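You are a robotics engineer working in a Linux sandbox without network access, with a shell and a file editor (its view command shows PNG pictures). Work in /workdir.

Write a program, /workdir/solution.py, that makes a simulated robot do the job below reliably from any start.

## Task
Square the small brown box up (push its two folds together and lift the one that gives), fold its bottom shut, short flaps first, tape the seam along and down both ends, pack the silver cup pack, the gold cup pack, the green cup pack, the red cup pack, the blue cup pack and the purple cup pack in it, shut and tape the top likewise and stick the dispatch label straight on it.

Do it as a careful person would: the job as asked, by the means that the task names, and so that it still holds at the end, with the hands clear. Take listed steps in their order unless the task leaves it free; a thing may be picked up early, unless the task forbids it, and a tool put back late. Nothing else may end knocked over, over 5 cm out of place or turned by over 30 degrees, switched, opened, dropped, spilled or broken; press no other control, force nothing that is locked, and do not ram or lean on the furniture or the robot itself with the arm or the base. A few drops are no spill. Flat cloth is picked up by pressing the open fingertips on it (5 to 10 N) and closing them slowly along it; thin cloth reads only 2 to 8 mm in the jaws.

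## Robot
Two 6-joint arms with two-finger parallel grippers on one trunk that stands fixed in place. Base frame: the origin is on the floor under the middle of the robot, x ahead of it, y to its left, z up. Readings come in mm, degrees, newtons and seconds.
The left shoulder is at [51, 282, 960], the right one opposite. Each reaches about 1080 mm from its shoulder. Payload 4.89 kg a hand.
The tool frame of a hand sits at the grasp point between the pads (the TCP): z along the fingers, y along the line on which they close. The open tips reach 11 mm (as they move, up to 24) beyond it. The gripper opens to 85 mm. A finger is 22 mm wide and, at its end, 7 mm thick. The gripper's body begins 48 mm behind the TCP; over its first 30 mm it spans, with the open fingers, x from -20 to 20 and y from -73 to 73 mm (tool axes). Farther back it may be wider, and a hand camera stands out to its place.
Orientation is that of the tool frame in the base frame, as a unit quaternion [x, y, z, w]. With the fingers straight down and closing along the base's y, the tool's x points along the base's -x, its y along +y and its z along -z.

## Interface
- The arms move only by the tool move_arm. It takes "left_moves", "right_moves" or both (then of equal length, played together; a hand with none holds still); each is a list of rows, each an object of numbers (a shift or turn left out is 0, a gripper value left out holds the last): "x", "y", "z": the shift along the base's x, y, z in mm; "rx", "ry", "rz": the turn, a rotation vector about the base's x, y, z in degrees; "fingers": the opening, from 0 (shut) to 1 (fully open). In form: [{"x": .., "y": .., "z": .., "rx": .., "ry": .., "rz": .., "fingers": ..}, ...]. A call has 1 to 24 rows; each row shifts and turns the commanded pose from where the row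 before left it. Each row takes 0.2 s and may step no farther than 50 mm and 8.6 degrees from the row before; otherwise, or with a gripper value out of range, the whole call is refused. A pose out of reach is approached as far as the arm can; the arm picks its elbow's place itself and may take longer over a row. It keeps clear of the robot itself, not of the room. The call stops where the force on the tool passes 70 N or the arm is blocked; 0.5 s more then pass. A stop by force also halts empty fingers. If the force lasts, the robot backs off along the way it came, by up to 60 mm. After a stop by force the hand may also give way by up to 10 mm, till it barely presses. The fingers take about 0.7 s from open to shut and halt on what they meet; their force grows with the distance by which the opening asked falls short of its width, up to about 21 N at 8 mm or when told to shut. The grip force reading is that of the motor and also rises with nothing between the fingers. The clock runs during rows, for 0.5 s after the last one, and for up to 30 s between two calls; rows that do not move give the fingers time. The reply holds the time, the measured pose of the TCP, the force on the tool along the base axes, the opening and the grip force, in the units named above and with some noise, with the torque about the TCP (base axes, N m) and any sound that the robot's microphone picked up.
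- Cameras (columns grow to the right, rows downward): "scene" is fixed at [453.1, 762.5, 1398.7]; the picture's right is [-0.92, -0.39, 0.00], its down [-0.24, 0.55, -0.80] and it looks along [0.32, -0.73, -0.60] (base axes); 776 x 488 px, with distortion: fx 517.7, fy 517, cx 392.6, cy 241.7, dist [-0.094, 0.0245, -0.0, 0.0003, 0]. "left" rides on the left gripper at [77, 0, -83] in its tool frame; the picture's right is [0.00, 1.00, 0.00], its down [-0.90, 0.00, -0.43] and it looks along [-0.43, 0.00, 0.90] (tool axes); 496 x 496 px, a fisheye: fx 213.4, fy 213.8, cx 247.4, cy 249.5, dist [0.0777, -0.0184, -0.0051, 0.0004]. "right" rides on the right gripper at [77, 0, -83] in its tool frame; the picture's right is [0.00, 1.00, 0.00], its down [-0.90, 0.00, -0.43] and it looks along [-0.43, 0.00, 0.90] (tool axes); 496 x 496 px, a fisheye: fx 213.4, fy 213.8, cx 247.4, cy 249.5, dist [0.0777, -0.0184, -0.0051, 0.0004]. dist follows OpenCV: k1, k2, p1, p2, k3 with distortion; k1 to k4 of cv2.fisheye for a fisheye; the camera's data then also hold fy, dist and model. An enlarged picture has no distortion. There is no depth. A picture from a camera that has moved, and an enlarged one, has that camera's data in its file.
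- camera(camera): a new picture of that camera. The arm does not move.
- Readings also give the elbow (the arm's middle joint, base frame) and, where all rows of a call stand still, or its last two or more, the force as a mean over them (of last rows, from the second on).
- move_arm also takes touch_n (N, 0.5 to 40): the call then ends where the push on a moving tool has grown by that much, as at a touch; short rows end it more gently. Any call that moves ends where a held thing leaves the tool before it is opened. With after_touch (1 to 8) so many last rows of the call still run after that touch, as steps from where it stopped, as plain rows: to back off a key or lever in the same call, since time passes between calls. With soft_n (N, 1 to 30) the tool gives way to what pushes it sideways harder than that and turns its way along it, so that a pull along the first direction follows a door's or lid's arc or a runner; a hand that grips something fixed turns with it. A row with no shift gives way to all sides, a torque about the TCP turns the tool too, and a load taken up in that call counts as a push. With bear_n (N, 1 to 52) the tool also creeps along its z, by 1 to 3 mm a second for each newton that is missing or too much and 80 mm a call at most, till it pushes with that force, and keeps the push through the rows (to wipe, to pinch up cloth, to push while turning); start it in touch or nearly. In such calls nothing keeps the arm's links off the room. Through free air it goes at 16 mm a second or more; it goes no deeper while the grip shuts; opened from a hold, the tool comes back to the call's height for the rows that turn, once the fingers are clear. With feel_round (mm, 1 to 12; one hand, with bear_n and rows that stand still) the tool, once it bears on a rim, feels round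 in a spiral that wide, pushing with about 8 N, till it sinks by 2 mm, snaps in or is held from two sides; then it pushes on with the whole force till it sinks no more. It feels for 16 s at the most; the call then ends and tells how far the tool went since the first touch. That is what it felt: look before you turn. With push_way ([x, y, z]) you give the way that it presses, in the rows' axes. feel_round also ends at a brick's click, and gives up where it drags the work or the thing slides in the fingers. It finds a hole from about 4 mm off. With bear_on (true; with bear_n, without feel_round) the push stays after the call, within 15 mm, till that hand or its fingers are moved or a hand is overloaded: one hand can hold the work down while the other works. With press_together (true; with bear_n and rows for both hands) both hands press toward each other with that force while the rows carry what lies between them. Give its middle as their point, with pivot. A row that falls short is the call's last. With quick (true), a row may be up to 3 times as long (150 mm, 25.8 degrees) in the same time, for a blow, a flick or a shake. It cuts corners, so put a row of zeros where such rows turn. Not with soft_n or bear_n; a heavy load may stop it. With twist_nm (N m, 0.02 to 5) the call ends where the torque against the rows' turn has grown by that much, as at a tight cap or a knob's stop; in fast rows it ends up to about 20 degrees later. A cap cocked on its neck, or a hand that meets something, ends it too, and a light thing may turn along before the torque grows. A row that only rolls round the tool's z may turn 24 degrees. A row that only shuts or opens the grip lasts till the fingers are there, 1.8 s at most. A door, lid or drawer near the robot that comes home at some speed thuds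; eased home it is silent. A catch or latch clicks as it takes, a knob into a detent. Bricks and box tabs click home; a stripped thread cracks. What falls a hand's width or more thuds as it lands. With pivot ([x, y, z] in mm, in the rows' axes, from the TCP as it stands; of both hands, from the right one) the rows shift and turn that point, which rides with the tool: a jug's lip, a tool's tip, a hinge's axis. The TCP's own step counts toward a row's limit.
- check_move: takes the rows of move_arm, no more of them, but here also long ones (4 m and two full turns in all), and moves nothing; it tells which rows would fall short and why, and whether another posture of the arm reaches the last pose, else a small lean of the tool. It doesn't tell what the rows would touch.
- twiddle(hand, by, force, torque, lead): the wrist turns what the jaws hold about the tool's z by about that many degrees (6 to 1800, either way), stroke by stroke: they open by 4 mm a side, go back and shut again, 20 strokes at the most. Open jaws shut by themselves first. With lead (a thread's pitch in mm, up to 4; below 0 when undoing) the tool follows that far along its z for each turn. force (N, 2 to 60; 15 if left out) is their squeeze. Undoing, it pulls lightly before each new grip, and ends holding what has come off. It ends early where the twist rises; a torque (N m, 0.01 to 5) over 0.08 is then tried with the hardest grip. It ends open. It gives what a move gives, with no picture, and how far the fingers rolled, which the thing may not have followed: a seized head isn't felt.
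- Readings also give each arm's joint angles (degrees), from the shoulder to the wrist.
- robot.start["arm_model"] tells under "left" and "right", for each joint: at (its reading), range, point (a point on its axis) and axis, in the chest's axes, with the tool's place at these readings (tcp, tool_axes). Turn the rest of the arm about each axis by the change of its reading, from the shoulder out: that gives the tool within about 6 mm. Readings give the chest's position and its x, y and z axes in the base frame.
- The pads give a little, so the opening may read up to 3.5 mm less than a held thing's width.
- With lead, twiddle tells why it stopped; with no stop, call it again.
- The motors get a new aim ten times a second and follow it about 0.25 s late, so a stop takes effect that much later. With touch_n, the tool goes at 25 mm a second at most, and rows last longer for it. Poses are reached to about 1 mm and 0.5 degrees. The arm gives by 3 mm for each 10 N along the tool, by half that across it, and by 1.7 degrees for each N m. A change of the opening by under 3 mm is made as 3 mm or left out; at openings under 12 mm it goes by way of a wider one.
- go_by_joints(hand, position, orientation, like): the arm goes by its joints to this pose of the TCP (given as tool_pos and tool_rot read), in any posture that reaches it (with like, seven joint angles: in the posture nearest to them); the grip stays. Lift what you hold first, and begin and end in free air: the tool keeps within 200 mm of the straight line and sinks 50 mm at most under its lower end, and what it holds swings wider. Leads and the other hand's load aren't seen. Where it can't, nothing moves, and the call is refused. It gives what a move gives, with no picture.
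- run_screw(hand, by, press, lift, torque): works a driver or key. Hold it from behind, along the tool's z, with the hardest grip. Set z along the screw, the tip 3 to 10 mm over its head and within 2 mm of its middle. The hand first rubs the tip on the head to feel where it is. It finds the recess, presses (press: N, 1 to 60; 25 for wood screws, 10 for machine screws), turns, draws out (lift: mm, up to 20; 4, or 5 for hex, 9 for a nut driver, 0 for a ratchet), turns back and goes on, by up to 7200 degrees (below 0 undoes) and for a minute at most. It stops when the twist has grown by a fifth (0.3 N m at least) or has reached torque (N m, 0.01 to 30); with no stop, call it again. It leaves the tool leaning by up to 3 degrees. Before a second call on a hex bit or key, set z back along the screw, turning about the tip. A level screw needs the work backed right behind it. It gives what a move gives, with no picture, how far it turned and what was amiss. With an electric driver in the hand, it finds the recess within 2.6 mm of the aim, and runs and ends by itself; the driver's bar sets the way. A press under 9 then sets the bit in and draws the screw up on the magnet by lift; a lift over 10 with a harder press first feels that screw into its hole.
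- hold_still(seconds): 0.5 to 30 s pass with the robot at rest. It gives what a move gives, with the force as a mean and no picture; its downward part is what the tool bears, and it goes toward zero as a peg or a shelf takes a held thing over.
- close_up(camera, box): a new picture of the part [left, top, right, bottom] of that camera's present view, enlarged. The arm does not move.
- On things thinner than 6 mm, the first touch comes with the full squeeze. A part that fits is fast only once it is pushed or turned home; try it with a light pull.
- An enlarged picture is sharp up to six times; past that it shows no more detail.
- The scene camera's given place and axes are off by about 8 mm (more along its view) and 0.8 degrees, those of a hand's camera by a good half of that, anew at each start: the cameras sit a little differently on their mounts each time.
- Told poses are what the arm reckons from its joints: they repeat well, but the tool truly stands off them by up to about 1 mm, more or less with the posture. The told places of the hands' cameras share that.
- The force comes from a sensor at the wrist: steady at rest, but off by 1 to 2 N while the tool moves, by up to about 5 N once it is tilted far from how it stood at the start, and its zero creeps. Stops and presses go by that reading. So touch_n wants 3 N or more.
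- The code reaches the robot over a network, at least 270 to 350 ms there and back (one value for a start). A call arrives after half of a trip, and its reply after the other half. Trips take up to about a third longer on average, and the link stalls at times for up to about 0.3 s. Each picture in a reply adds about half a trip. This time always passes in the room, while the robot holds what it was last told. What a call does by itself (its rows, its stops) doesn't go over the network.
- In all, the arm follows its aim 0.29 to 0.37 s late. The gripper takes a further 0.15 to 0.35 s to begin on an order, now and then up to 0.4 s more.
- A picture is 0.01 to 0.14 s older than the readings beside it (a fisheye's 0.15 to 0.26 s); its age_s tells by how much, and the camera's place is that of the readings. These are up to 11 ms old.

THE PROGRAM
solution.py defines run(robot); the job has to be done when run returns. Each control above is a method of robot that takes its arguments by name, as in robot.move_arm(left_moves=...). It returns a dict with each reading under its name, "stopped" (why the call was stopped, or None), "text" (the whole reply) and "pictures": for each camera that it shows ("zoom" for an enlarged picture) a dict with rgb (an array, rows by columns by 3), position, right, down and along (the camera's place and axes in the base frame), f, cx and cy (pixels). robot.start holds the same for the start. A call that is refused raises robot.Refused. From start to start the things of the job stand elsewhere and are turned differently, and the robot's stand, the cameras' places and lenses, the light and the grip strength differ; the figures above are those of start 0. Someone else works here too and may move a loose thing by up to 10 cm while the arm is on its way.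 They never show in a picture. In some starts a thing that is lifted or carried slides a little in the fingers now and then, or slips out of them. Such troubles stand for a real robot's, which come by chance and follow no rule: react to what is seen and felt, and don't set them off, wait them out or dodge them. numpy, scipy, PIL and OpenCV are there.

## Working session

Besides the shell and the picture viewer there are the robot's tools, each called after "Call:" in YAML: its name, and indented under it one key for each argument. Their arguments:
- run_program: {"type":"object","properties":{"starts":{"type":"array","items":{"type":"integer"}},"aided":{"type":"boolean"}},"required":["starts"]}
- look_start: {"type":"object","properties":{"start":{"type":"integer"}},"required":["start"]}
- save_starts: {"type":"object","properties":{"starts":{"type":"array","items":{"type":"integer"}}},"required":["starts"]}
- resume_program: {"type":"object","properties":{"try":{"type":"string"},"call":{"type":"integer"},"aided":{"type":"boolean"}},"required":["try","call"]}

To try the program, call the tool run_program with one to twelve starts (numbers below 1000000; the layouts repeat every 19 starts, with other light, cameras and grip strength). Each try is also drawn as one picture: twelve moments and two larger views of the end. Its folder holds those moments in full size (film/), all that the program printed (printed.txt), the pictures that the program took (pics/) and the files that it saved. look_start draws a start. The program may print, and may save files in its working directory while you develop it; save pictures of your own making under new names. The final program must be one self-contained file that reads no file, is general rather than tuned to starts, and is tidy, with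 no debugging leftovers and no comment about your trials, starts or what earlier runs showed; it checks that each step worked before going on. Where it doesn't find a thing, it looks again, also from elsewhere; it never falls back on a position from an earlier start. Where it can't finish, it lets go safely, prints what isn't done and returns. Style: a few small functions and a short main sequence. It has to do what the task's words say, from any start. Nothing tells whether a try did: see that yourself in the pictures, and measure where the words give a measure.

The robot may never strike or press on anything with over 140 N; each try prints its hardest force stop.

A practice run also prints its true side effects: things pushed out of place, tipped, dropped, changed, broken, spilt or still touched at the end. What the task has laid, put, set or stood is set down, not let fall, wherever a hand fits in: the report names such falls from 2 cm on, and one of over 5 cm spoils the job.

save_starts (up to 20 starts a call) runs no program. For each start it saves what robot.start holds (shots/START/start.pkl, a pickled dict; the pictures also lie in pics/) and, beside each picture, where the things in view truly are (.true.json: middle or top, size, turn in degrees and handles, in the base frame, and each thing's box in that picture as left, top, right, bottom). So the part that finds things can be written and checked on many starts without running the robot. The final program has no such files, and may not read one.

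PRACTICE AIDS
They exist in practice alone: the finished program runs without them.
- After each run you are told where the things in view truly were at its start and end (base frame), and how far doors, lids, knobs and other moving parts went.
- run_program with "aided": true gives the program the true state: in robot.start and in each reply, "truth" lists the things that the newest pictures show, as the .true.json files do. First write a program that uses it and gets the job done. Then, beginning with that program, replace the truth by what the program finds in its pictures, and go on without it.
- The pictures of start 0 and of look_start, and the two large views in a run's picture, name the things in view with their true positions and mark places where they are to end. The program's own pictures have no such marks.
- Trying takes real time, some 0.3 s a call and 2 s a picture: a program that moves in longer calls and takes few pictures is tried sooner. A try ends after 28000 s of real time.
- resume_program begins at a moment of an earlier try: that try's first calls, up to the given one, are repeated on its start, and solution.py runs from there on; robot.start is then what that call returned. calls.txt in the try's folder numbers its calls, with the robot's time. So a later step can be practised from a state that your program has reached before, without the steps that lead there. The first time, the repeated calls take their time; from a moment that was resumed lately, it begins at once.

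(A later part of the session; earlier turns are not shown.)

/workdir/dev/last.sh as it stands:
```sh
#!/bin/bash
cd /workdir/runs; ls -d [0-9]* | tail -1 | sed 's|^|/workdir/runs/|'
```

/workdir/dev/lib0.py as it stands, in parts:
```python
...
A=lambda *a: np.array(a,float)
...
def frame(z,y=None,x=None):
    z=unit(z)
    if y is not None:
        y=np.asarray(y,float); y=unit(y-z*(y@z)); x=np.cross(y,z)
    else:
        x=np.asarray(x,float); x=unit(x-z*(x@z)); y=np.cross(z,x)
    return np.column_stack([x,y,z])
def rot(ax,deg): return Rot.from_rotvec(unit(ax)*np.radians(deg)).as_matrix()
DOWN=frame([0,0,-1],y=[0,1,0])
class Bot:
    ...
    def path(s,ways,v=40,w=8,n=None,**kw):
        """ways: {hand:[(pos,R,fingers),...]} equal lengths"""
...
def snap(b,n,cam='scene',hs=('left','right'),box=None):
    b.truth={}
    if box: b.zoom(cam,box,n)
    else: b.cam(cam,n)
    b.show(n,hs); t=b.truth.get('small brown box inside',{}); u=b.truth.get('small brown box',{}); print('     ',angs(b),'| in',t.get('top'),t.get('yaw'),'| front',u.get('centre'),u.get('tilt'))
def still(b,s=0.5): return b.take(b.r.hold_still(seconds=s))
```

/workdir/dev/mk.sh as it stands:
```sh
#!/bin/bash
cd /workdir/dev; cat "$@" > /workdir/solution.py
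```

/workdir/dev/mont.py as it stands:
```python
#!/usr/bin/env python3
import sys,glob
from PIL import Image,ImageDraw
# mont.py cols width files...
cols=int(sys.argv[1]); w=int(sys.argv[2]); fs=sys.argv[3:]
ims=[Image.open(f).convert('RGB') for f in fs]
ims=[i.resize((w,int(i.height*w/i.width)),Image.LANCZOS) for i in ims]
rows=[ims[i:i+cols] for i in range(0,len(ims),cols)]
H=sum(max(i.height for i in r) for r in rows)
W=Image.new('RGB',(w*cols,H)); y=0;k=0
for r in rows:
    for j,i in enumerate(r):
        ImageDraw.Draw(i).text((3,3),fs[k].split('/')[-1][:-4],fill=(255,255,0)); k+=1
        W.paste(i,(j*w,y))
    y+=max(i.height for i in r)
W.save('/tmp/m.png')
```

View /tmp/m.png

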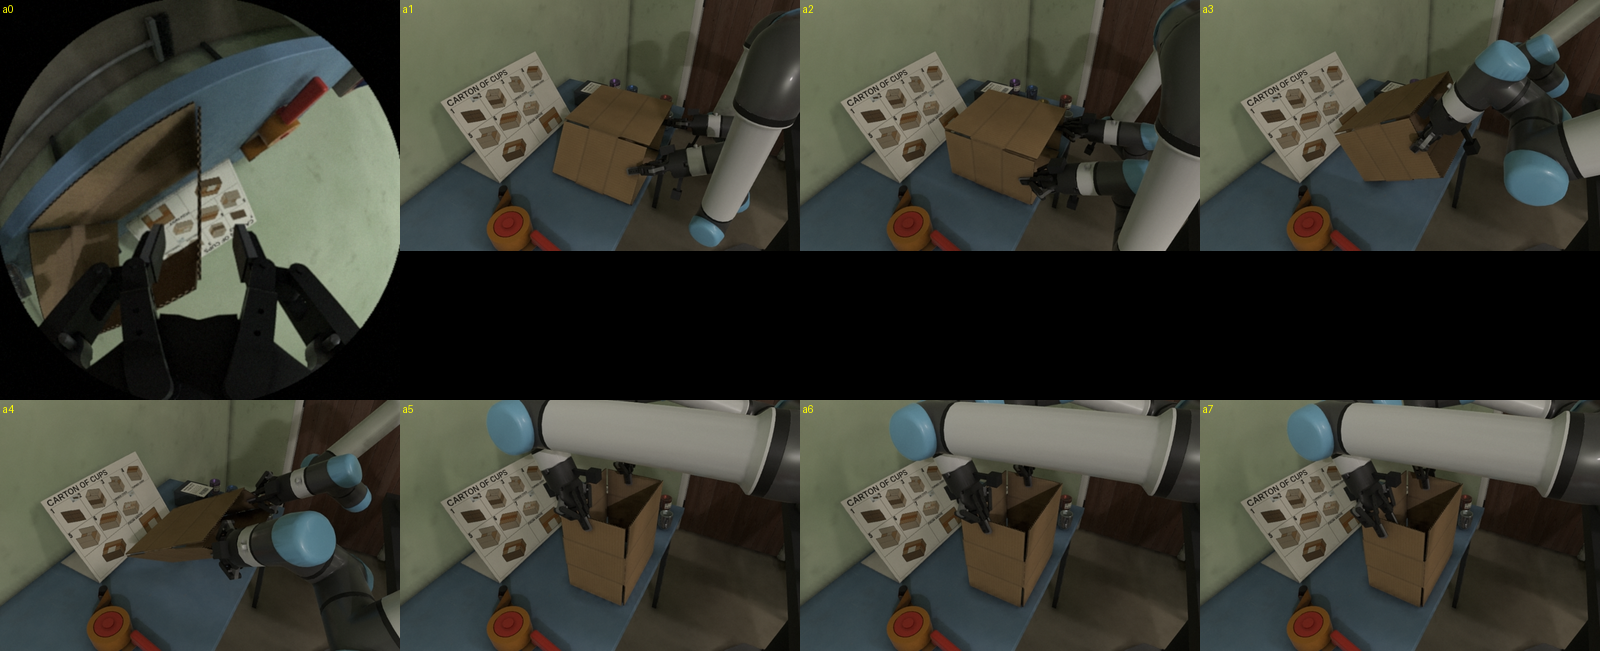

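```bash
cd /workdir/dev; tail -3 $(./last.sh)/calls.txt
cat > e8.py <<'E'
MOCK_START={'left':([715,331,1007],rot([0,1,0],28)@DOWN),'right':([715,68,1006],rot([0,1,0],12)@DOWN)}
def run(robot):
    b=Bot(robot)
    C=A(700,200,929)
    b.path({'left':[(A(715,331,1065),)],'right':[(A(700,68,1060),)]})
    RL=rot([1,0,0],-10)@frame([0,0,-1],y=[1,0,0]); RR=rot([1,0,0],10)@frame([0,0,-1],y=[-1,0,0])
    def tips(u,z):
        return {'left':(C+A(0,u,z)+RL@A(11,0,-22),RL,0.4),'right':(C+A(0,-u,z)+RR@A(11,0,-22),RR,0.4)}
    def mv(*P,**kw): b.path({h:[p[h] for p in P] for h in('left','right')},**kw)
    def at(a,r=65):
        a=np.radians(a); return tips(131-r*np.sin(a)+2*np.cos(a),r*np.cos(a)+2*np.sin(a))
    mv(tips(150,115),tips(150,65)); 
    mv(*[at(a) for a in range(0,46,15)],v=8); still(b); snap(b,'f45')
    mv(at(10),v=8); still(b); snap(b,'r45')
    mv(*[at(a) for a in range(30,91,15)],v=8); still(b); snap(b,'f90')
    mv(*[at(a) for a in range(75,10,-15)],v=8); still(b); snap(b,'r90')
    mv(*[at(a) for a in range(30,121,15)],v=8); still(b); snap(b,'f120')
    mv(*[at(a) for a in range(105,20,-15)],v=8); still(b); snap(b,'r120')
    mv(*[at(a) for a in range(45,136,15)],v=8); still(b); snap(b,'f135')
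    mv(*[at(a) for a in range(120,20,-15)],v=8); still(b); snap(b,'r135')
E
./mk.sh lib0.py e8.py; ./py mock.py
```

```text
61 116.0 s move_arm
62 117.3 s hold_still
63 117.6 s camera
1 l p[ 715  331 1065] q[-3 42 41 55 92 -3] step5 s5=1.00 r p[ 700   68 1060] q[26 65  2 52 85 26] step10 s5=1.00 SHORT 39 clear 74 Rw3/fore
2 l p[ 700  365 1014] q[ -11   20   85  103   80 -101] step8 s5=0.99 r p[ 700   35 1014] q[ 23  38  59 101  81 -67] step11 s5=0.99 clear 73 Lw3/fore
3 l p[700 301 996] q[ -5  22  86 107  80 -95] step1 s5=0.98 r p[700  99 996] q[ 27  44  51 100  81 -63] step1 s5=0.99 clear 73 Lw3/fore
4 l p[ 700  336 1013] q[ -8  21  85 104  80 -98] step1 s5=0.98 r p[ 700   64 1013] q[ 25  41  55 100  81 -65] step1 s5=0.99 clear 73 Lw3/fore
5 l p[700 281 951] q[ -3  24  89 113  80 -93] step1 s5=0.98 r p[700 119 951] q[ 28  47  52 105  81 -61] step1 s5=0.99 clear 73 Lw3/fore
6 l p[ 700  331 1012] q[ -8  21  85 104  80 -98] step1 s5=0.98 r p[ 700   69 1012] q[ 25  41  54 100  81 -65] step1 s5=0.99 clear 73 Lw3/fore
7 l p[700 288 918] q[ -4  26  92 117  80 -94] step1 s5=0.98 r p[700 112 918] q[ 28  48  56 109  81 -62] step1 s5=0.99 clear 73 Lw3/fore
8 l p[ 700  315 1006] q[ -6  21  85 105  80 -96] step1 s5=0.98 r p[ 700   85 1006] q[ 26  43  52 100  81 -64] step1 s5=0.99 clear 73 Lw3/fore
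9 l p[700 298 904] q[ -5  27  93 119  80 -95] step1 s5=0.98 r p[700 102 904] q[ 27  47  59 111  81 -62] step1 s5=0.99 clear 73 Lw3/fore
10 l p[ 700  315 1006] q[ -6  21  85 105  80 -96] step1 s5=0.98 r p[ 700   85 1006] q[ 26  43  52 100  81 -64] step1 s5=0.99 clear 73 Lw3/fore
```

Call:
resume_program:
  try: "009_start20"
  call: 63
  aided: true

```text
start 20: the program ran to its end; ended at 172 s after 26 calls; force stops 0; side effects: none; picture: runs/010_start20/film.png
truly, at the start (base frame, mm): small brown box middle [765.0, 290.0, 742.0], turned -90.0 degrees; silver cup pack middle [615.0, -101.0, 774.0], turned -43.0 degrees; small brown box inside top [720.0, 290.0, 833.0], turned -90.0 degrees; gold cup pack middle [734.0, -74.0, 774.0], turned -174.0 degrees; green cup pack middle [830.0, -95.0, 774.0], turned -81.0 degrees; red cup pack middle [652.0, -217.0, 774.0], turned -124.0 degrees; blue cup pack middle [813.0, -228.0, 774.0], turned 87.0 degrees; purple cup pack middle [910.0, -250.0, 774.0], turned -121.0 degrees; dispatch label middle [940.0, -130.0, 815.0], turned -90.0 degrees; small brown box back bottom flap middle [669.0, 110.0, 752.0], turned to 0.0 degrees (shut 90.0, open 0.0); small brown box front bottom flap middle [669.0, 290.0, 742.0], turned to 0.0 degrees (shut 90.0, open 0.0); small brown box left bottom flap middle [673.0, 330.0, 749.0], turned to 0.0 degrees (shut 90.0, open 0.0); small brown box right bottom flap middle [673.0, 70.0, 745.0], turned to -0.0 degrees (shut 90.0, open 0.0); small brown box back wall middle [765.0, 110.0, 752.0], turned to 178.0 degrees (shut 90.0, open 0.0); label feeder middle [966.0, -130.0, 777.0], turned -90.0 degrees; small brown box left wall middle [765.0, 330.0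, 749.0], turned to 2.0 degrees (shut 90.0, open 0.0)
truly, at the end (base frame, mm): small brown box middle [608.0, 200.0, 881.0], turned -89.0 degrees; silver cup pack middle [615.0, -101.0, 774.0], turned -43.0 degrees; small brown box inside top [700.0, 201.0, 926.0], turned -89.0 degrees; gold cup pack middle [726.0, -138.0, 774.0], turned -175.0 degrees; green cup pack middle [830.0, -95.0, 774.0], turned -81.0 degrees; red cup pack middle [652.0, -217.0, 774.0], turned -124.0 degrees; blue cup pack middle [813.0, -228.0, 774.0], turned 87.0 degrees; dispatch label middle [940.0, -130.0, 815.0], turned -90.0 degrees; small brown box right bottom flap middle [702.0, 113.0, 930.0], turned to 88.1 degrees (shut 90.0, open 0.0); small brown box left bottom flap middle [698.0, 286.0, 930.0], turned to 87.4 degrees (shut 90.0, open 0.0); small brown box right wall middle [702.0, 68.0, 881.0], turned to 89.1 degrees (shut 90.0, open 0.0); small brown box left wall middle [698.0, 331.0, 881.0], turned to 89.1 degrees (shut 90.0, open 0.0); small brown box back bottom flap middle [792.0, 200.0, 978.0], turned to 0.0 degrees (shut 90.0, open 0.0); small brown box front bottom flap middle [607.0, 200.0, 978.0], turned to -1.2 degrees (shut 90.0, open 0.0); small brown box back wall middle [792.0, 200.0, 881.0], turned to 90.9 degrees (shut 90.0, open 0.0); small brown box right top flap middle [702.0, 68.0, 789.0], turned to -0.0 degrees (shut 90.0, open 0.0)
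truly, parts that move: small brown box back bottom flap turns from 90 (shut) to 0 (open) degrees: 0 at the start, 0 to 0 on the way, 0 at the end; small brown box front bottom flap turns from 90 (shut) to 0 (open) degrees: 0 at the start, -1.2 to 0 on the way, -1.2 at the end; small brown box left bottom flap turns from 90 (shut) to 0 (open) degrees: 0 at the start, -3.5 to 150.9 on the way, 87.4 at the end; small brown box right bottom flap turns from 90 (shut) to 0 (open) degrees: -0 at the start, -0 to 151.8 on the way, 88.1 at the end; small brown box back wall turns from 90 (shut) to 0 (open) degrees: 178 at the start, 45 to 178 on the way, 90.9 at the end; small brown box left wall turns from 90 (shut) to 0 (open) degrees: 2 at the start, 2 to 135 on the way, 89.1 at the end; small brown box right wall turns from 90 (shut) to 0 (open) degrees: 57.5 at the start, 57.4 to 135 on the way, 89.1 at the end; small brown box left top flap turns from 90 (shut) to 0 (open) degrees: 0 at the start, 0 to 0 on the way, 0 at the end
```

```bash
cd $(/workdir/dev/last.sh); cat log.txt | cut -c1-200; /workdir/dev/mont.py 4 400 f90.png r90.png f135.png r135.png
```

```text
f45 t=127.6 | l p[700.4,301.7,995.8] F[0.7,4.6,1.4] T[0.05,0.06,0.01] w34.0 | r p[700.5,98.2,996.7] F[-1.1,-6.1,2.4] T[0.12,-0.08,0.01] w34.0
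      bbf=0.0 bw=90.5 fbf=-1.2 lbf=45.2 lw=89.5 rbf=44.7 rtf=-0.0 rw=89.5 | in None None | front [608.0, 200.0, 881.0] 90
r45 t=131.6 | l p[700.6,336.0,1013.0] F[0.0,-0.2,-0.3] T[-0.01,-0.01,0.02] w34.0 | r p[700.4,63.9,1013.2] F[-0.8,-0.5,0.4] T[0.07,-0.1,-0.02] w34.0
      bbf=0.0 bw=90.5 fbf=-1.2 lbf=22.3 lw=89.5 rbf=22.2 rtf=-0.0 rw=89.5 | in None None | front [608.0, 200.0, 881.0] 90
f90 t=137.7 | l p[700.3,280.4,952.8] F[0.2,2.8,4.6] T[0.08,0.0,0.0] w34.0 | r p[700.5,119.3,952.8] F[-0.6,-3.9,5.8] T[0.08,-0.15,0.01] w34.0
      bbf=0.0 bw=90.6 fbf=-1.2 lbf=91.3 lw=89.4 rbf=92.3 rtf=-0.0 rw=89.4 | in None None | front [608.0, 200.0, 881.0] 90
r90 t=143.7 | l p[700.6,330.2,1011.8] F[0.3,-0.5,-0.1] T[0.06,0.03,-0.01] w34.0 | r p[700.0,70.0,1012.1] F[-0.7,-0.4,0.0] T[0.05,-0.1,0.0] w34.0
      bbf=0.0 bw=90.6 fbf=-1.2 lbf=50.1 lw=89.4 rbf=50.7 rtf=-0.0 rw=89.4 | in None None | front [608.0, 200.0, 881.0] 90
f120 t=150.8 | l p[700.7,287.6,920.0] F[0.0,-1.0,4.6] T[0.07,0.0,0.03] w34.0 | r p[700.0,112.9,919.0] F[-0.6,-0.2,5.3] T[0.09,-0.09,-0.02] w34.0
      bbf=0.0 bw=90.7 lbf=131.7 ltf=0.0 lw=89.3 rbf=133.8 rtf=-0.0 rw=89.3 | in None None | front [608.0, 200.0, 881.0] 90
r120 t=157.4 | l p[700.7,314.0,1005.8] F[0.4,0.1,-0.4] T[-0.01,0.04,-0.01] w34.0 | r p[700.2,86.0,1005.8] F[-1.1,-0.6,0.2] T[0.07,-0.15,-0.02] w34.0
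      bbf=0.0 bw=90.8 fbf=-1.2 lbf=74.5 lw=89.2 rbf=75.7 rw=89.2 | in [700.0, 201.0, 926.0] -89.0 | front [608.0, 200.0, 881.0] 90
f135 t=164.6 | l p[700.8,297.4,904.5] F[0.4,-1.5,3.2] T[-0.04,0.03,0.02] w34.0 | r p[699.9,103.3,904.1] F[-1.7,1.7,3.2] T[0.11,-0.06,-0.02] w34.0
      bbf=0.0 bw=90.8 lbf=150.9 ltf=0.0 lw=89.2 rbf=151.8 rtf=-0.0 rw=89.2 | in None None | front [608.0, 200.0, 881.0] 90
r135 t=171.9 | l p[700.6,314.0,1005.8] F[0.6,-0.1,-0.2] T[0.01,0.07,-0.02] w34.0 | r p[700.3,86.1,1005.9] F[-0.8,-0.5,0.3] T[0.07,-0.11,0.02] w34.0
      bbf=0.0 bw=90.9 fbf=-1.2 lbf=87.4 lw=89.1 rbf=88.1 rw=89.1 | in [700.0, 201.0, 926.0] -89.0 | front [608.0, 200.0, 881.0] 90
```

```bash
cd /workdir; ls; ls dev; cat dev/lib0.py
```

```text
dev
pics
runs
shots
solution.py
start0
e1.py
e2.py
e3.py
e4.py
e5.py
e6.py
e7.py
e8.py
kin.py
last.sh
lib0.py
mk.sh
mock.py
mont.py
py
vis.py
import numpy as np, json, pickle, cv2
from PIL import Image
from scipy.spatial.transform import Rotation as Rot
LOG=open('log.txt','w')
def print(*a):
    LOG.write(' '.join(str(x) for x in a)+'\n'); LOG.flush()
np.set_printoptions(precision=1,suppress=True)
A=lambda *a: np.array(a,float)
def unit(v):
    v=np.asarray(v,float); return v/np.linalg.norm(v)
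def frame(z,y=None,x=None):
    z=unit(z)
    if y is not None:
        y=np.asarray(y,float); y=unit(y-z*(y@z)); x=np.cross(y,z)
    else:
        x=np.asarray(x,float); x=unit(x-z*(x@z)); y=np.cross(z,x)
    return np.column_stack([x,y,z])
def rot(ax,deg): return Rot.from_rotvec(unit(ax)*np.radians(deg)).as_matrix()
DOWN=frame([0,0,-1],y=[0,1,0])
class Bot:
    def __init__(s,robot):
        s.r=robot; s.last=robot.start; s.cmd={}; s.truth={}
        for h in('left','right'): s.sync(h)
        s.take(robot.start)
    def take(s,r):
        if 'left_tool_pos' in r: s.last=r
        for t in r.get('truth',[]) or []: s.truth[t['name']]=t
        return r
    def pos(s,h): return np.array(s.last[h+'_tool_pos'],float)
    def R(s,h): return Rot.from_quat(s.last[h+'_tool_rot']).as_matrix()
    def F(s,h): return np.array(s.last[h+'_contact_force'],float)
    def sync(s,h): s.cmd[h]=(s.pos(h),s.R(h))
    def path(s,ways,v=40,w=8,n=None,**kw):
        """ways: {hand:[(pos,R,fingers),...]} equal lengths"""
        hs=list(ways); rows={h:[] for h in hs}; cur={h:s.cmd[h] for h in hs}
        for i in range(len(ways[hs[0]])):
            seg={}; k=1
            for h in hs:
                p,R,f=(list(ways[h][i])+[None,None])[:3]
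                p=cur[h][0] if p is None else np.asarray(p,float); R=cur[h][1] if R is None else R
                d=p-cur[h][0]; rv=Rot.from_matrix(R@cur[h][1].T).as_rotvec(degrees=True)
                k=max(k,int(np.ceil(np.linalg.norm(d)/v-1e-6)),int(np.ceil(np.linalg.norm(rv)/w-1e-6)))
                seg[h]=(d,rv,f); cur[h]=(p,R)
            if n: k=max(k,n)
            for h in hs:
                d,rv,f=seg[h]
                row=dict(zip(('x','y','z','rx','ry','rz'),map(float,np.r_[d,rv]/k)))
                if f is not None: row['fingers']=float(f)
                rows[h]+=[dict(row) for _ in range(k)]
        N=len(rows[hs[0]]); per=int(np.ceil(N/np.ceil(N/24)))
        for i in range(0,N,per):
            r=s.take(s.r.move_arm(**{h+'_moves':rows[h][i:i+per] for h in hs},**kw))
            if r['stopped']:
                print('STOP',r['stopped'][:110])
                for h in hs: s.sync(h)
                return r
        s.cmd.update(cur)
        if any(k in kw for k in('bear_n','soft_n')):
            for h in hs: s.sync(h)
        return r
    def go(s,h,p=None,R=None,f=None,**kw): return s.path({h:[(p,R,f)]},**kw)
    def by(s,h,d,**kw): return s.go(h,s.cmd[h][0]+np.asarray(d,float),**kw)
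    def grip(s,h,f): return s.take(s.r.move_arm(**{h+'_moves':[dict(fingers=float(f))]}))
    def joints(s,h,p,R,like=None):
        kw={} if like is None else dict(like=list(map(float,like)))
        r=s.take(s.r.go_by_joints(hand=h,position=[float(x) for x in p],orientation=[float(x) for x in Rot.from_matrix(R).as_quat()],**kw)); s.sync(h); return r
    def cam(s,c,name=None):
        r=s.take(s.r.camera(camera=c)); p=r['pictures'][c]
        if name: savepic(p,name)
        return p
    def zoom(s,c,box,name=None):
        r=s.take(s.r.close_up(camera=c,box=[int(x) for x in box])); p=r['pictures']['zoom']
        if name: savepic(p,name)
        return p
    def show(s,tag='',hs=('left','right')):
        L=s.last
        print(tag,'t=%.1f'%L['time_s'],*[('| %s p%s F%s T%s w%.1f'%(h[0],L[h+'_tool_pos'],L[h+'_contact_force'],L[h+'_ft_torque'],L[h+'_gripper_width'])).replace(', ',',') for h in hs])
        extra=[l for l in L['text'].split('\n') if not l.startswith(('time_s','left','right','chest','stop'))]
        if extra: print('   ',extra)
    def tr(s,*keys):
        for n,t in s.truth.items():
            if any(k in n for k in keys): print('   T',n.replace('small brown ',''),{k:v for k,v in t.items() if k not in('name','box','moves','shut_open')})
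def savepic(p,name):
    Image.fromarray(np.asarray(p['rgb'])).save(name+'.png')
    json.dump({k:(v.tolist() if hasattr(v,'tolist') else v) for k,v in p.items() if k!='rgb'},open(name+'.json','w'))
CAM=A(77,0,-83); CAMDIR=unit([-0.43,0,0.90])
def cam_pose(eye,target,right):
    """tool pose for the camera at eye looking at target, picture right along 'right'"""
    al=unit(np.asarray(target,float)-eye); y=np.asarray(right,float); y=unit(y-al*(y@al))
    C=np.column_stack([y,np.cross(al,y),al])
    Ct=np.column_stack([A(0,1,0),np.cross(CAMDIR,A(0,1,0)),CAMDIR])
    R=C@Ct.T
    return np.asarray(eye,float)-R@CAM,R

def angs(b):
    return ' '.join('%s=%.1f'%(''.join(w[0] for w in n.split()[3:]),t['now']) for n,t in sorted(b.truth.items()) if 'now' in t)
def snap(b,n,cam='scene',hs=('left','right'),box=None):
    b.truth={}
    if box: b.zoom(cam,box,n)
    else: b.cam(cam,n)
    b.show(n,hs); t=b.truth.get('small brown box inside',{}); u=b.truth.get('small brown box',{}); print('     ',angs(b),'| in',t.get('top'),t.get('yaw'),'| front',u.get('centre'),u.get('tilt'))
def still(b,s=0.5): return b.take(b.r.hold_still(seconds=s))
```

```bash
cd /workdir/dev; cat e6.py; echo ------; cat e7.py; echo ------; cat e8.py; echo -----; cat mock.py; cat kin.py; cat vis.py
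```

```text
def run(robot):
    b=Bot(robot)
    RL=frame([0,0,-1],y=[1,0,0]); RR=frame([0,0,-1],y=[-1,0,0])
    b.path({'left':[(A(765,440,900),RL,0.5)],'right':[(A(765,-34,900),RR,0.5)]})
    b.path({'left':[(A(765,440,764),RL,0.5)],'right':[(A(765,-34,764),RR,0.5)]})
    b.path({'left':[(A(765,422,764),)],'right':[(A(765,-21,764),)]},v=2); still(b); b.show()
    def pose(a):
        pre=np.interp(a,[8,32],[8,0]); s=np.interp(a,[30,120],[0,1]); sh=A(-40*s,-110*s,0); r=np.radians(a)
        lean=np.interp(a,[45,118],[0,44]); Rn=rot([1,0,0],-lean)
        # fingertip corner nearest the box
        tipz=742+22*np.sin(np.radians(lean)); tip=A(765,420-pre*1.3+max(0,(tipz-743.6)*np.tan(r-np.pi/2)*(a>90))+3.6*np.sin(r)+np.interp(a,[8,32],[1.4,0]),tipz)
        L=tip+Rn@A(0,11,22)+sh
        Rr=A(765,-29+pre+180*(1-np.cos(r))-3.6*np.sin(r)-max(0,-np.cos(r))*8,764+180*np.sin(r)-6.3)+sh
        return (L,Rn@RL),(Rr,)
    def sweep(angles,v=5):
        P=[pose(a) for a in angles]; b.path({'left':[p[0] for p in P],'right':[p[1] for p in P]},v=v,w=4)
    sweep([4,6,8,12,16,20,24,28,32],4); sweep(range(36,91,6),8); still(b); snap(b,'s0')
    sweep([95,100,105]); still(b); snap(b,'s1')
    sweep([110,115,118]); still(b); snap(b,'s2')
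    L=b.cmd['left']; sh=A(-40,-110,0)*88/90
    for i,a in enumerate((105,95,85,75,65,55)):
        r=np.radians(a); b.go('right',A(765,-29+180*(1-np.cos(r))-3.6*np.sin(r),764+180*np.sin(r)-6.3)+sh,v=6); still(b); snap(b,'t%d'%i)
    still(b,10); snap(b,'u')
------
MOCK_START={'left':([727,346,765],rot([1,0,0],-44)@frame([0,0,-1],y=[1,0,0])),'right':([726,-63,904],frame([0,0,-1],y=[-1,0,0]))}
def run(robot):
    b=Bot(robot)
    b.path({'left':[(A(727,400,860),)],'right':[(A(726,-90,950),)]})
    b.path({'left':[(A(540,300,960),DOWN)],'right':[(A(540,-20,980),DOWN)]})
    def held(th,C,pitch=0,fold=0,out=0):
        """C = middle of the bottom rim plane; th wall angle"""
        r=np.radians(th); w=A(0,-np.cos(r),np.sin(r)); P=rot([0,1,0],pitch); res={}
        for h,s,t in(('left',1,28),('right',-1,12)):
            t=np.radians(t)
            H=rot(w,s*fold); Rw=frame(A(1,0,0)*np.cos(t)-w*np.sin(t),x=-w)
            res[h]=(C+P@(A(0,s*131.8,0)+H@(A(-78,0,0)+w*15-out*Rw[:,2])),P@H@Rw)
        return res
    def C(th,y=183,x=680): r=np.radians(th); return A(x,y-90*np.cos(r),743.6+90*np.sin(r))
    def mv(*P,f=None,**kw): b.path({h:[(*p[h],f) for p in P] for h in('left','right')},**kw)
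    mv(held(57.5,C(57.5),out=70),f=0.6); snap(b,'a0','left')
    mv(held(57.5,C(57.5)),v=15); mv(held(57.5,C(57.5)),f=0,n=6); still(b); snap(b,'a1')
    mv(*[held(t,C(t)+[0,0,2]) for t in(65,75,90)],v=10); still(b); snap(b,'a2')
    def up(p):
        r=np.radians(p); return held(90,A(680+20*p/90,200,740+93.6*np.cos(r)+188*np.sin(r)+10),p)
    mv(*[up(p) for p in range(0,31,10)],v=20,w=5); still(b); snap(b,'a3')
    C30=A(687,200,925)
    mv(*[held(t,C30,30) for t in(105,120,135,148)],v=10); still(b); snap(b,'a4')
    mv(*[held(t,C30,30) for t in(135,120,105,90)],v=10); still(b); 
    mv(*[up(p) for p in range(30,91,10)],v=20,w=5); still(b); snap(b,'a5')
    Cc=A(700,200,928.5)
    mv(held(90,Cc,90),v=3); still(b); snap(b,'a6')
    mv(held(90,Cc,90),f=0.5,n=6); still(b); snap(b,'a7')
------
MOCK_START={'left':([715,331,1007],rot([0,1,0],28)@DOWN),'right':([715,68,1006],rot([0,1,0],12)@DOWN)}
def run(robot):
    b=Bot(robot)
    C=A(700,200,929)
    b.path({'left':[(A(715,331,1065),)],'right':[(A(700,68,1060),)]})
    RL=rot([1,0,0],-10)@frame([0,0,-1],y=[1,0,0]); RR=rot([1,0,0],10)@frame([0,0,-1],y=[-1,0,0])
    def tips(u,z):
        return {'left':(C+A(0,u,z)+RL@A(11,0,-22),RL,0.4),'right':(C+A(0,-u,z)+RR@A(11,0,-22),RR,0.4)}
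    def mv(*P,**kw): b.path({h:[p[h] for p in P] for h in('left','right')},**kw)
    def at(a,r=65):
        a=np.radians(a); return tips(131-r*np.sin(a)+2*np.cos(a),r*np.cos(a)+2*np.sin(a))
    mv(tips(150,115),tips(150,65)); 
    mv(*[at(a) for a in range(0,46,15)],v=8); still(b); snap(b,'f45')
    mv(at(10),v=8); still(b); snap(b,'r45')
    mv(*[at(a) for a in range(30,91,15)],v=8); still(b); snap(b,'f90')
    mv(*[at(a) for a in range(75,10,-15)],v=8); still(b); snap(b,'r90')
    mv(*[at(a) for a in range(30,121,15)],v=8); still(b); snap(b,'f120')
    mv(*[at(a) for a in range(105,20,-15)],v=8); still(b); snap(b,'r120')
    mv(*[at(a) for a in range(45,136,15)],v=8); still(b); snap(b,'f135')
    mv(*[at(a) for a in range(120,20,-15)],v=8); still(b); snap(b,'r135')
-----
import numpy as np,sys,pickle,re
from scipy.spatial.transform import Rotation as Rot
from kin import ARM
def caps(h,q,width=85):
    p,R,P,Ax=ARM[h].fk(q); z=R[:,2]; W=p-242*z; n=P[4]-P[3]; n/=np.linalg.norm(n)
    hw=50+width*0.14
    return {'upper':(P[1],P[2]+131*n,60),'elbow':(P[2]+160*n,P[2],62),'fore':(P[2],P[3],45),'w1':(P[3]-15*n,P[4],45),
      'w2':(P[4]-(W-P[4])*0.15,W,45),'w3':(W-15*z,p-118*z,42),'palm':(p-72*z-R[:,1]*(hw-10),p-72*z+R[:,1]*(hw-10),22),
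      'f1':(p-50*z+R[:,1]*(hw-8),p+10*z+R[:,1]*(width/2+3),11),'f2':(p-50*z-R[:,1]*(hw-8),p+10*z-R[:,1]*(width/2+3),11),
      'cam':(p+R@[40,0,-115],p+R@[84,0,-98],22)}
def segd(a,b,c,d):
    t=np.linspace(0,1,14)[:,None]; X=a+(b-a)*t; v=d-c; s=np.clip((X-c)@v/(v@v),0,1)[:,None]
    return np.linalg.norm(X-c-s*v,axis=1).min()
def boxd(a,b,lo,hi):
    X=a+(b-a)*np.linspace(0,1,10)[:,None]; return np.linalg.norm(np.maximum(0,np.maximum(lo-X,X-hi)),axis=1).min()
def clear(qs,ws,obst):
    C={h:caps(h,qs[h],ws[h]) for h in qs}; out=[]
    for n,(a,b,r) in C['left'].items():
        for m,(c,d,s) in C['right'].items(): out.append((segd(a,b,c,d)-r-s,'L%s/R%s'%(n,m)))
    for h in C:
        for n,(a,b,r) in C[h].items():
            if n in('w3','palm','cam','f1','f2'):
                for m in('fore','upper'): c,d,s=C[h][m]; out.append((segd(a,b,c,d)-r-s,'%s%s/%s'%(h[0].upper(),n,m)))
            if n in('f1','f2'): continue
            for m,(lo,hi) in obst.items(): out.append((boxd(a,b,np.array(lo),np.array(hi))-r,'%s%s/%s'%(h[0].upper(),n,m)))
    return sorted(out)
OBST={'table':([575,-340,700],[1250,800,740]),'cups':([590,-300,740],[950,-30,808])}
class Refused(Exception): pass
class Mock:
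    Refused=Refused
    def __init__(s,q=None):
        s.q=q or {'left':np.array([3.6,14.7,85.1,99.9,90,3.6]),'right':np.array([-2.5,1,95.9,97,89.9,-2.5])}
        s.cmd={h:ARM[h].fk(s.q[h])[:2] for h in s.q}; s.w={h:85. for h in s.q}; s.t=0; s.n=0; s.obst=dict(OBST)
        s.start=s.read(); s.start['arm_model']=pickle.load(open('/workdir/shots/0/start.pkl','rb'))['arm_model']
    def read(s):
        r={'stopped':None,'text':'','time_s':s.t,'pictures':{}}
        for h in s.q:
            p,R=ARM[h].fk(s.q[h])[:2]; r[h+'_tool_pos']=p.round(1).tolist(); r[h+'_tool_rot']=Rot.from_matrix(R).as_quat().tolist()
            r[h+'_contact_force']=[0,0,0]; r[h+'_ft_torque']=[0,0,0]; r[h+'_gripper_width']=s.w[h]; r[h+'_grip_force']=0; r[h+'_joint angles']=np.insert(s.q[h],2,0).tolist()
        return r
    def move_arm(s,left_moves=None,right_moves=None,**kw):
        s.n+=1; rows={h:m for h,m in(('left',left_moves),('right',right_moves)) if m}; worst=(1e9,''); err={h:0 for h in rows}; step=dict(err); s5={h:1 for h in rows}
        N=len(next(iter(rows.values())))
        for i in range(N):
            for h in rows:
                r=rows[h][i]; p,R=s.cmd[h]; g=lambda *k:np.array([r.get(a,0) for a in k],float)
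                s.cmd[h]=(p+g('x','y','z'),Rot.from_rotvec(g('rx','ry','rz'),degrees=True).as_matrix()@R)
                if 'fingers' in r: s.w[h]=85*r['fingers']
                q,e=ARM[h].ik(*s.cmd[h],s.q[h]); err[h]=max(err[h],e); step[h]=max(step[h],np.abs(q-s.q[h]).max()); s.q[h]=q; s5[h]=min(s5[h],abs(np.sin(np.radians(q[4]))))
            if i%2==0 or i==N-1: worst=min(worst,clear(s.q,s.w,s.obst)[0])
        s.t+=0.2*N+0.9
        print(s.n,*['%s p%s q%s step%.0f s5=%.2f%s'%(h[0],s.cmd[h][0].round().astype(int),s.q[h].round().astype(int),step[h],s5[h],' SHORT %.0f'%err[h] if err[h]>1 else '') for h in rows],'clear %.0f %s'%worst)
        return s.read()
    def hold_still(s,seconds): return s.read()
    def camera(s,camera): return {'pictures':{camera:{'rgb':np.zeros((4,4,3),np.uint8)}},'stopped':None}
    def close_up(s,camera,box): return {'pictures':{'zoom':{'rgb':np.zeros((4,4,3),np.uint8)}},'stopped':None}
def from_text(L,R): return {'left':np.array(L,float),'right':np.array(R,float)}
if __name__=='__main__':
    import os; os.makedirs('/tmp/mock',exist_ok=True); os.chdir('/tmp/mock')
    g={}; exec(open('/workdir/solution.py').read(),g); m=Mock()
    if 'MOCK_START' in g:
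        for h,(p,R) in g['MOCK_START'].items(): m.q[h]=ARM[h].ik(np.array(p,float),R,m.q[h],200)[0]
        m=Mock(m.q)
    g['run'](m)
import numpy as np,pickle
from scipy.spatial.transform import Rotation as Rot
M=pickle.load(open('/workdir/shots/0/start.pkl','rb'))['arm_model']
IDX=[0,1,3,4,5,6]
def rv(a,t):
    K=np.array([[0,-a[2],a[1]],[a[2],0,-a[0]],[-a[1],a[0],0]]); return np.eye(3)+np.sin(t)*K+(1-np.cos(t))*K@K
class Arm:
    def __init__(s,h):
        m=M[h]; s.h=h
        s.at=np.array(m['at'])[IDX]; s.P=np.array(m['point'])[IDX]+[0,0,960]; s.Ax=np.array(m['axis'])[IDX]; s.Ax/=np.linalg.norm(s.Ax,axis=1)[:,None]
        s.rng=np.array(m['range'])[IDX]; s.tcp=np.array(m['tcp'])+[0,0,960]; s.R0=Rot.from_matrix(np.array(m['tool_axes']).T).as_matrix()
    def fk(s,q):
        R=np.eye(3);t=np.zeros(3);P=[];Ax=[]
        for i in range(6):
            P.append(R@s.P[i]+t);Ax.append(R@s.Ax[i])
            r=rv(s.Ax[i],np.radians(q[i]-s.at[i])); t=t+R@(s.P[i]-r@s.P[i]); R=R@r
        return R@s.tcp+t,R@s.R0,np.array(P),np.array(Ax)
    def ik(s,p,R,q0,it=60,clip=True):
        q=np.array(q0,float)
        for _ in range(it):
            pp,RR,P,Ax=s.fk(q)
            e=np.r_[(p-pp)/300,Rot.from_matrix(R@RR.T).as_rotvec()]
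            if np.linalg.norm(e)<1e-4: break
            J=np.r_[np.cross(Ax,pp-P).T/300,Ax.T]
            d=np.linalg.solve(J.T@J+1e-4*np.eye(6),J.T@e); d*=min(1,0.3/np.abs(d).max())
            q+=np.degrees(d)
            if clip: q=np.clip(q,s.rng[:,0],s.rng[:,1])
        return q,np.linalg.norm(e)*300
    def allik(s,p,R,n=40):
        rs=np.random.RandomState(0); out=[]
        for _ in range(n):
            q,e=s.ik(p,R,rs.uniform(s.rng[:,0],s.rng[:,1]))
            if e<1 and not any(np.abs(q-o).max()<2 for o in out): out.append(q)
        return out
ARM={h:Arm(h) for h in('left','right')}
if __name__=='__main__':
    np.set_printoptions(precision=1,suppress=True)
    print(ARM['left'].fk([-25.3,9.3,87.9,97.1,89.8,-25.3])[:3])
    print(ARM['right'].fk([1,54.9,25.2,80.1,90,1])[:3])
import numpy as np,json,cv2
from PIL import Image
def load(n):
    p=json.load(open(n+'.json')); p['rgb']=np.array(Image.open(n+'.png').convert('RGB'))
    for k in('position','right','down','along'): p[k]=np.array(p[k],float)
    return p
def axes(p): return np.array([p['right'],p['down'],p['along']])
def project(p,X):
    X=np.asarray(X,float); c=(X-p['position'])@axes(p).T
    m=p.get('model'); r=np.hypot(c[...,0],c[...,1])+1e-9
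    if m=='fisheye':
        t=np.arctan2(r,c[...,2]); k=p['dist']; s=t*(1+k[0]*t**2+k[1]*t**4+k[2]*t**6+k[3]*t**8)/r
    elif m=='radial':
        q=(r/c[...,2])**2; k=p['dist']; s=(1+k[0]*q+k[1]*q*q)/c[...,2]
    else: s=1/c[...,2]
    return np.stack([p['cx']+p['f']*s*c[...,0],p['cy']+p.get('fy',p['f'])*s*c[...,1]],-1)
def ray(p,uv):
    uv=np.asarray(uv,float); x=(uv[...,0]-p['cx'])/p['f']; y=(uv[...,1]-p['cy'])/p.get('fy',p['f']); m=p.get('model'); r=np.hypot(x,y)+1e-9
    if m=='fisheye':
        k=p['dist']; t=r.copy()
        for _ in range(12): t=r/(1+k[0]*t**2+k[1]*t**4+k[2]*t**6+k[3]*t**8)
        d=np.stack([x/r*np.sin(t),y/r*np.sin(t),np.cos(t)],-1)
    else:
        s=np.ones_like(r)
        if m=='radial':
            k=p['dist']
            for _ in range(12): q=(r*s)**2; s=1/(1+k[0]*q+k[1]*q*q)
        d=np.stack([x*s,y*s,np.ones_like(x)],-1)
    return d@axes(p)
def onz(p,uv,z):
    d=ray(p,uv); return p['position']+d*((z-p['position'][2])/d[...,2])[...,None]
def tri(obs):
    Aa=np.zeros((3,3));b=np.zeros(3)
    for p,uv in obs:
        d=ray(p,uv); d/=np.linalg.norm(d); Mm=np.eye(3)-np.outer(d,d); Aa+=Mm; b+=Mm@p['position']
    return np.linalg.solve(Aa,b)
def ortho(p,x0,x1,y0,y1,z,s=2,grid=50):
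    """top view, up=+x, left=+y"""
    xs=np.arange(x1,x0,-1/s); ys=np.arange(y1,y0,-1/s)
    X=np.stack([*np.meshgrid(xs,ys,indexing='ij'),np.full((len(xs),len(ys)),z)],-1)
    uv=project(p,X).astype(np.float32); im=cv2.remap(p['rgb'],uv[...,0],uv[...,1],cv2.INTER_CUBIC)
    if grid:
        o=im.copy()
        for x in range(int(np.ceil(x0/grid))*grid,int(x1),grid): r=int((x1-x)*s); cv2.line(o,(0,r),(9999,r),(255,255,255)); cv2.putText(im,str(x),(0,r),0,.4,(255,255,0))
        for y in range(int(np.ceil(y0/grid))*grid,int(y1),grid): c=int((y1-y)*s); cv2.line(o,(c,0),(c,9999),(255,255,255)); cv2.putText(im,str(y),(c,12),0,.4,(255,255,0))
        im=cv2.addWeighted(im,.8,o,.2,0)
    return im
```

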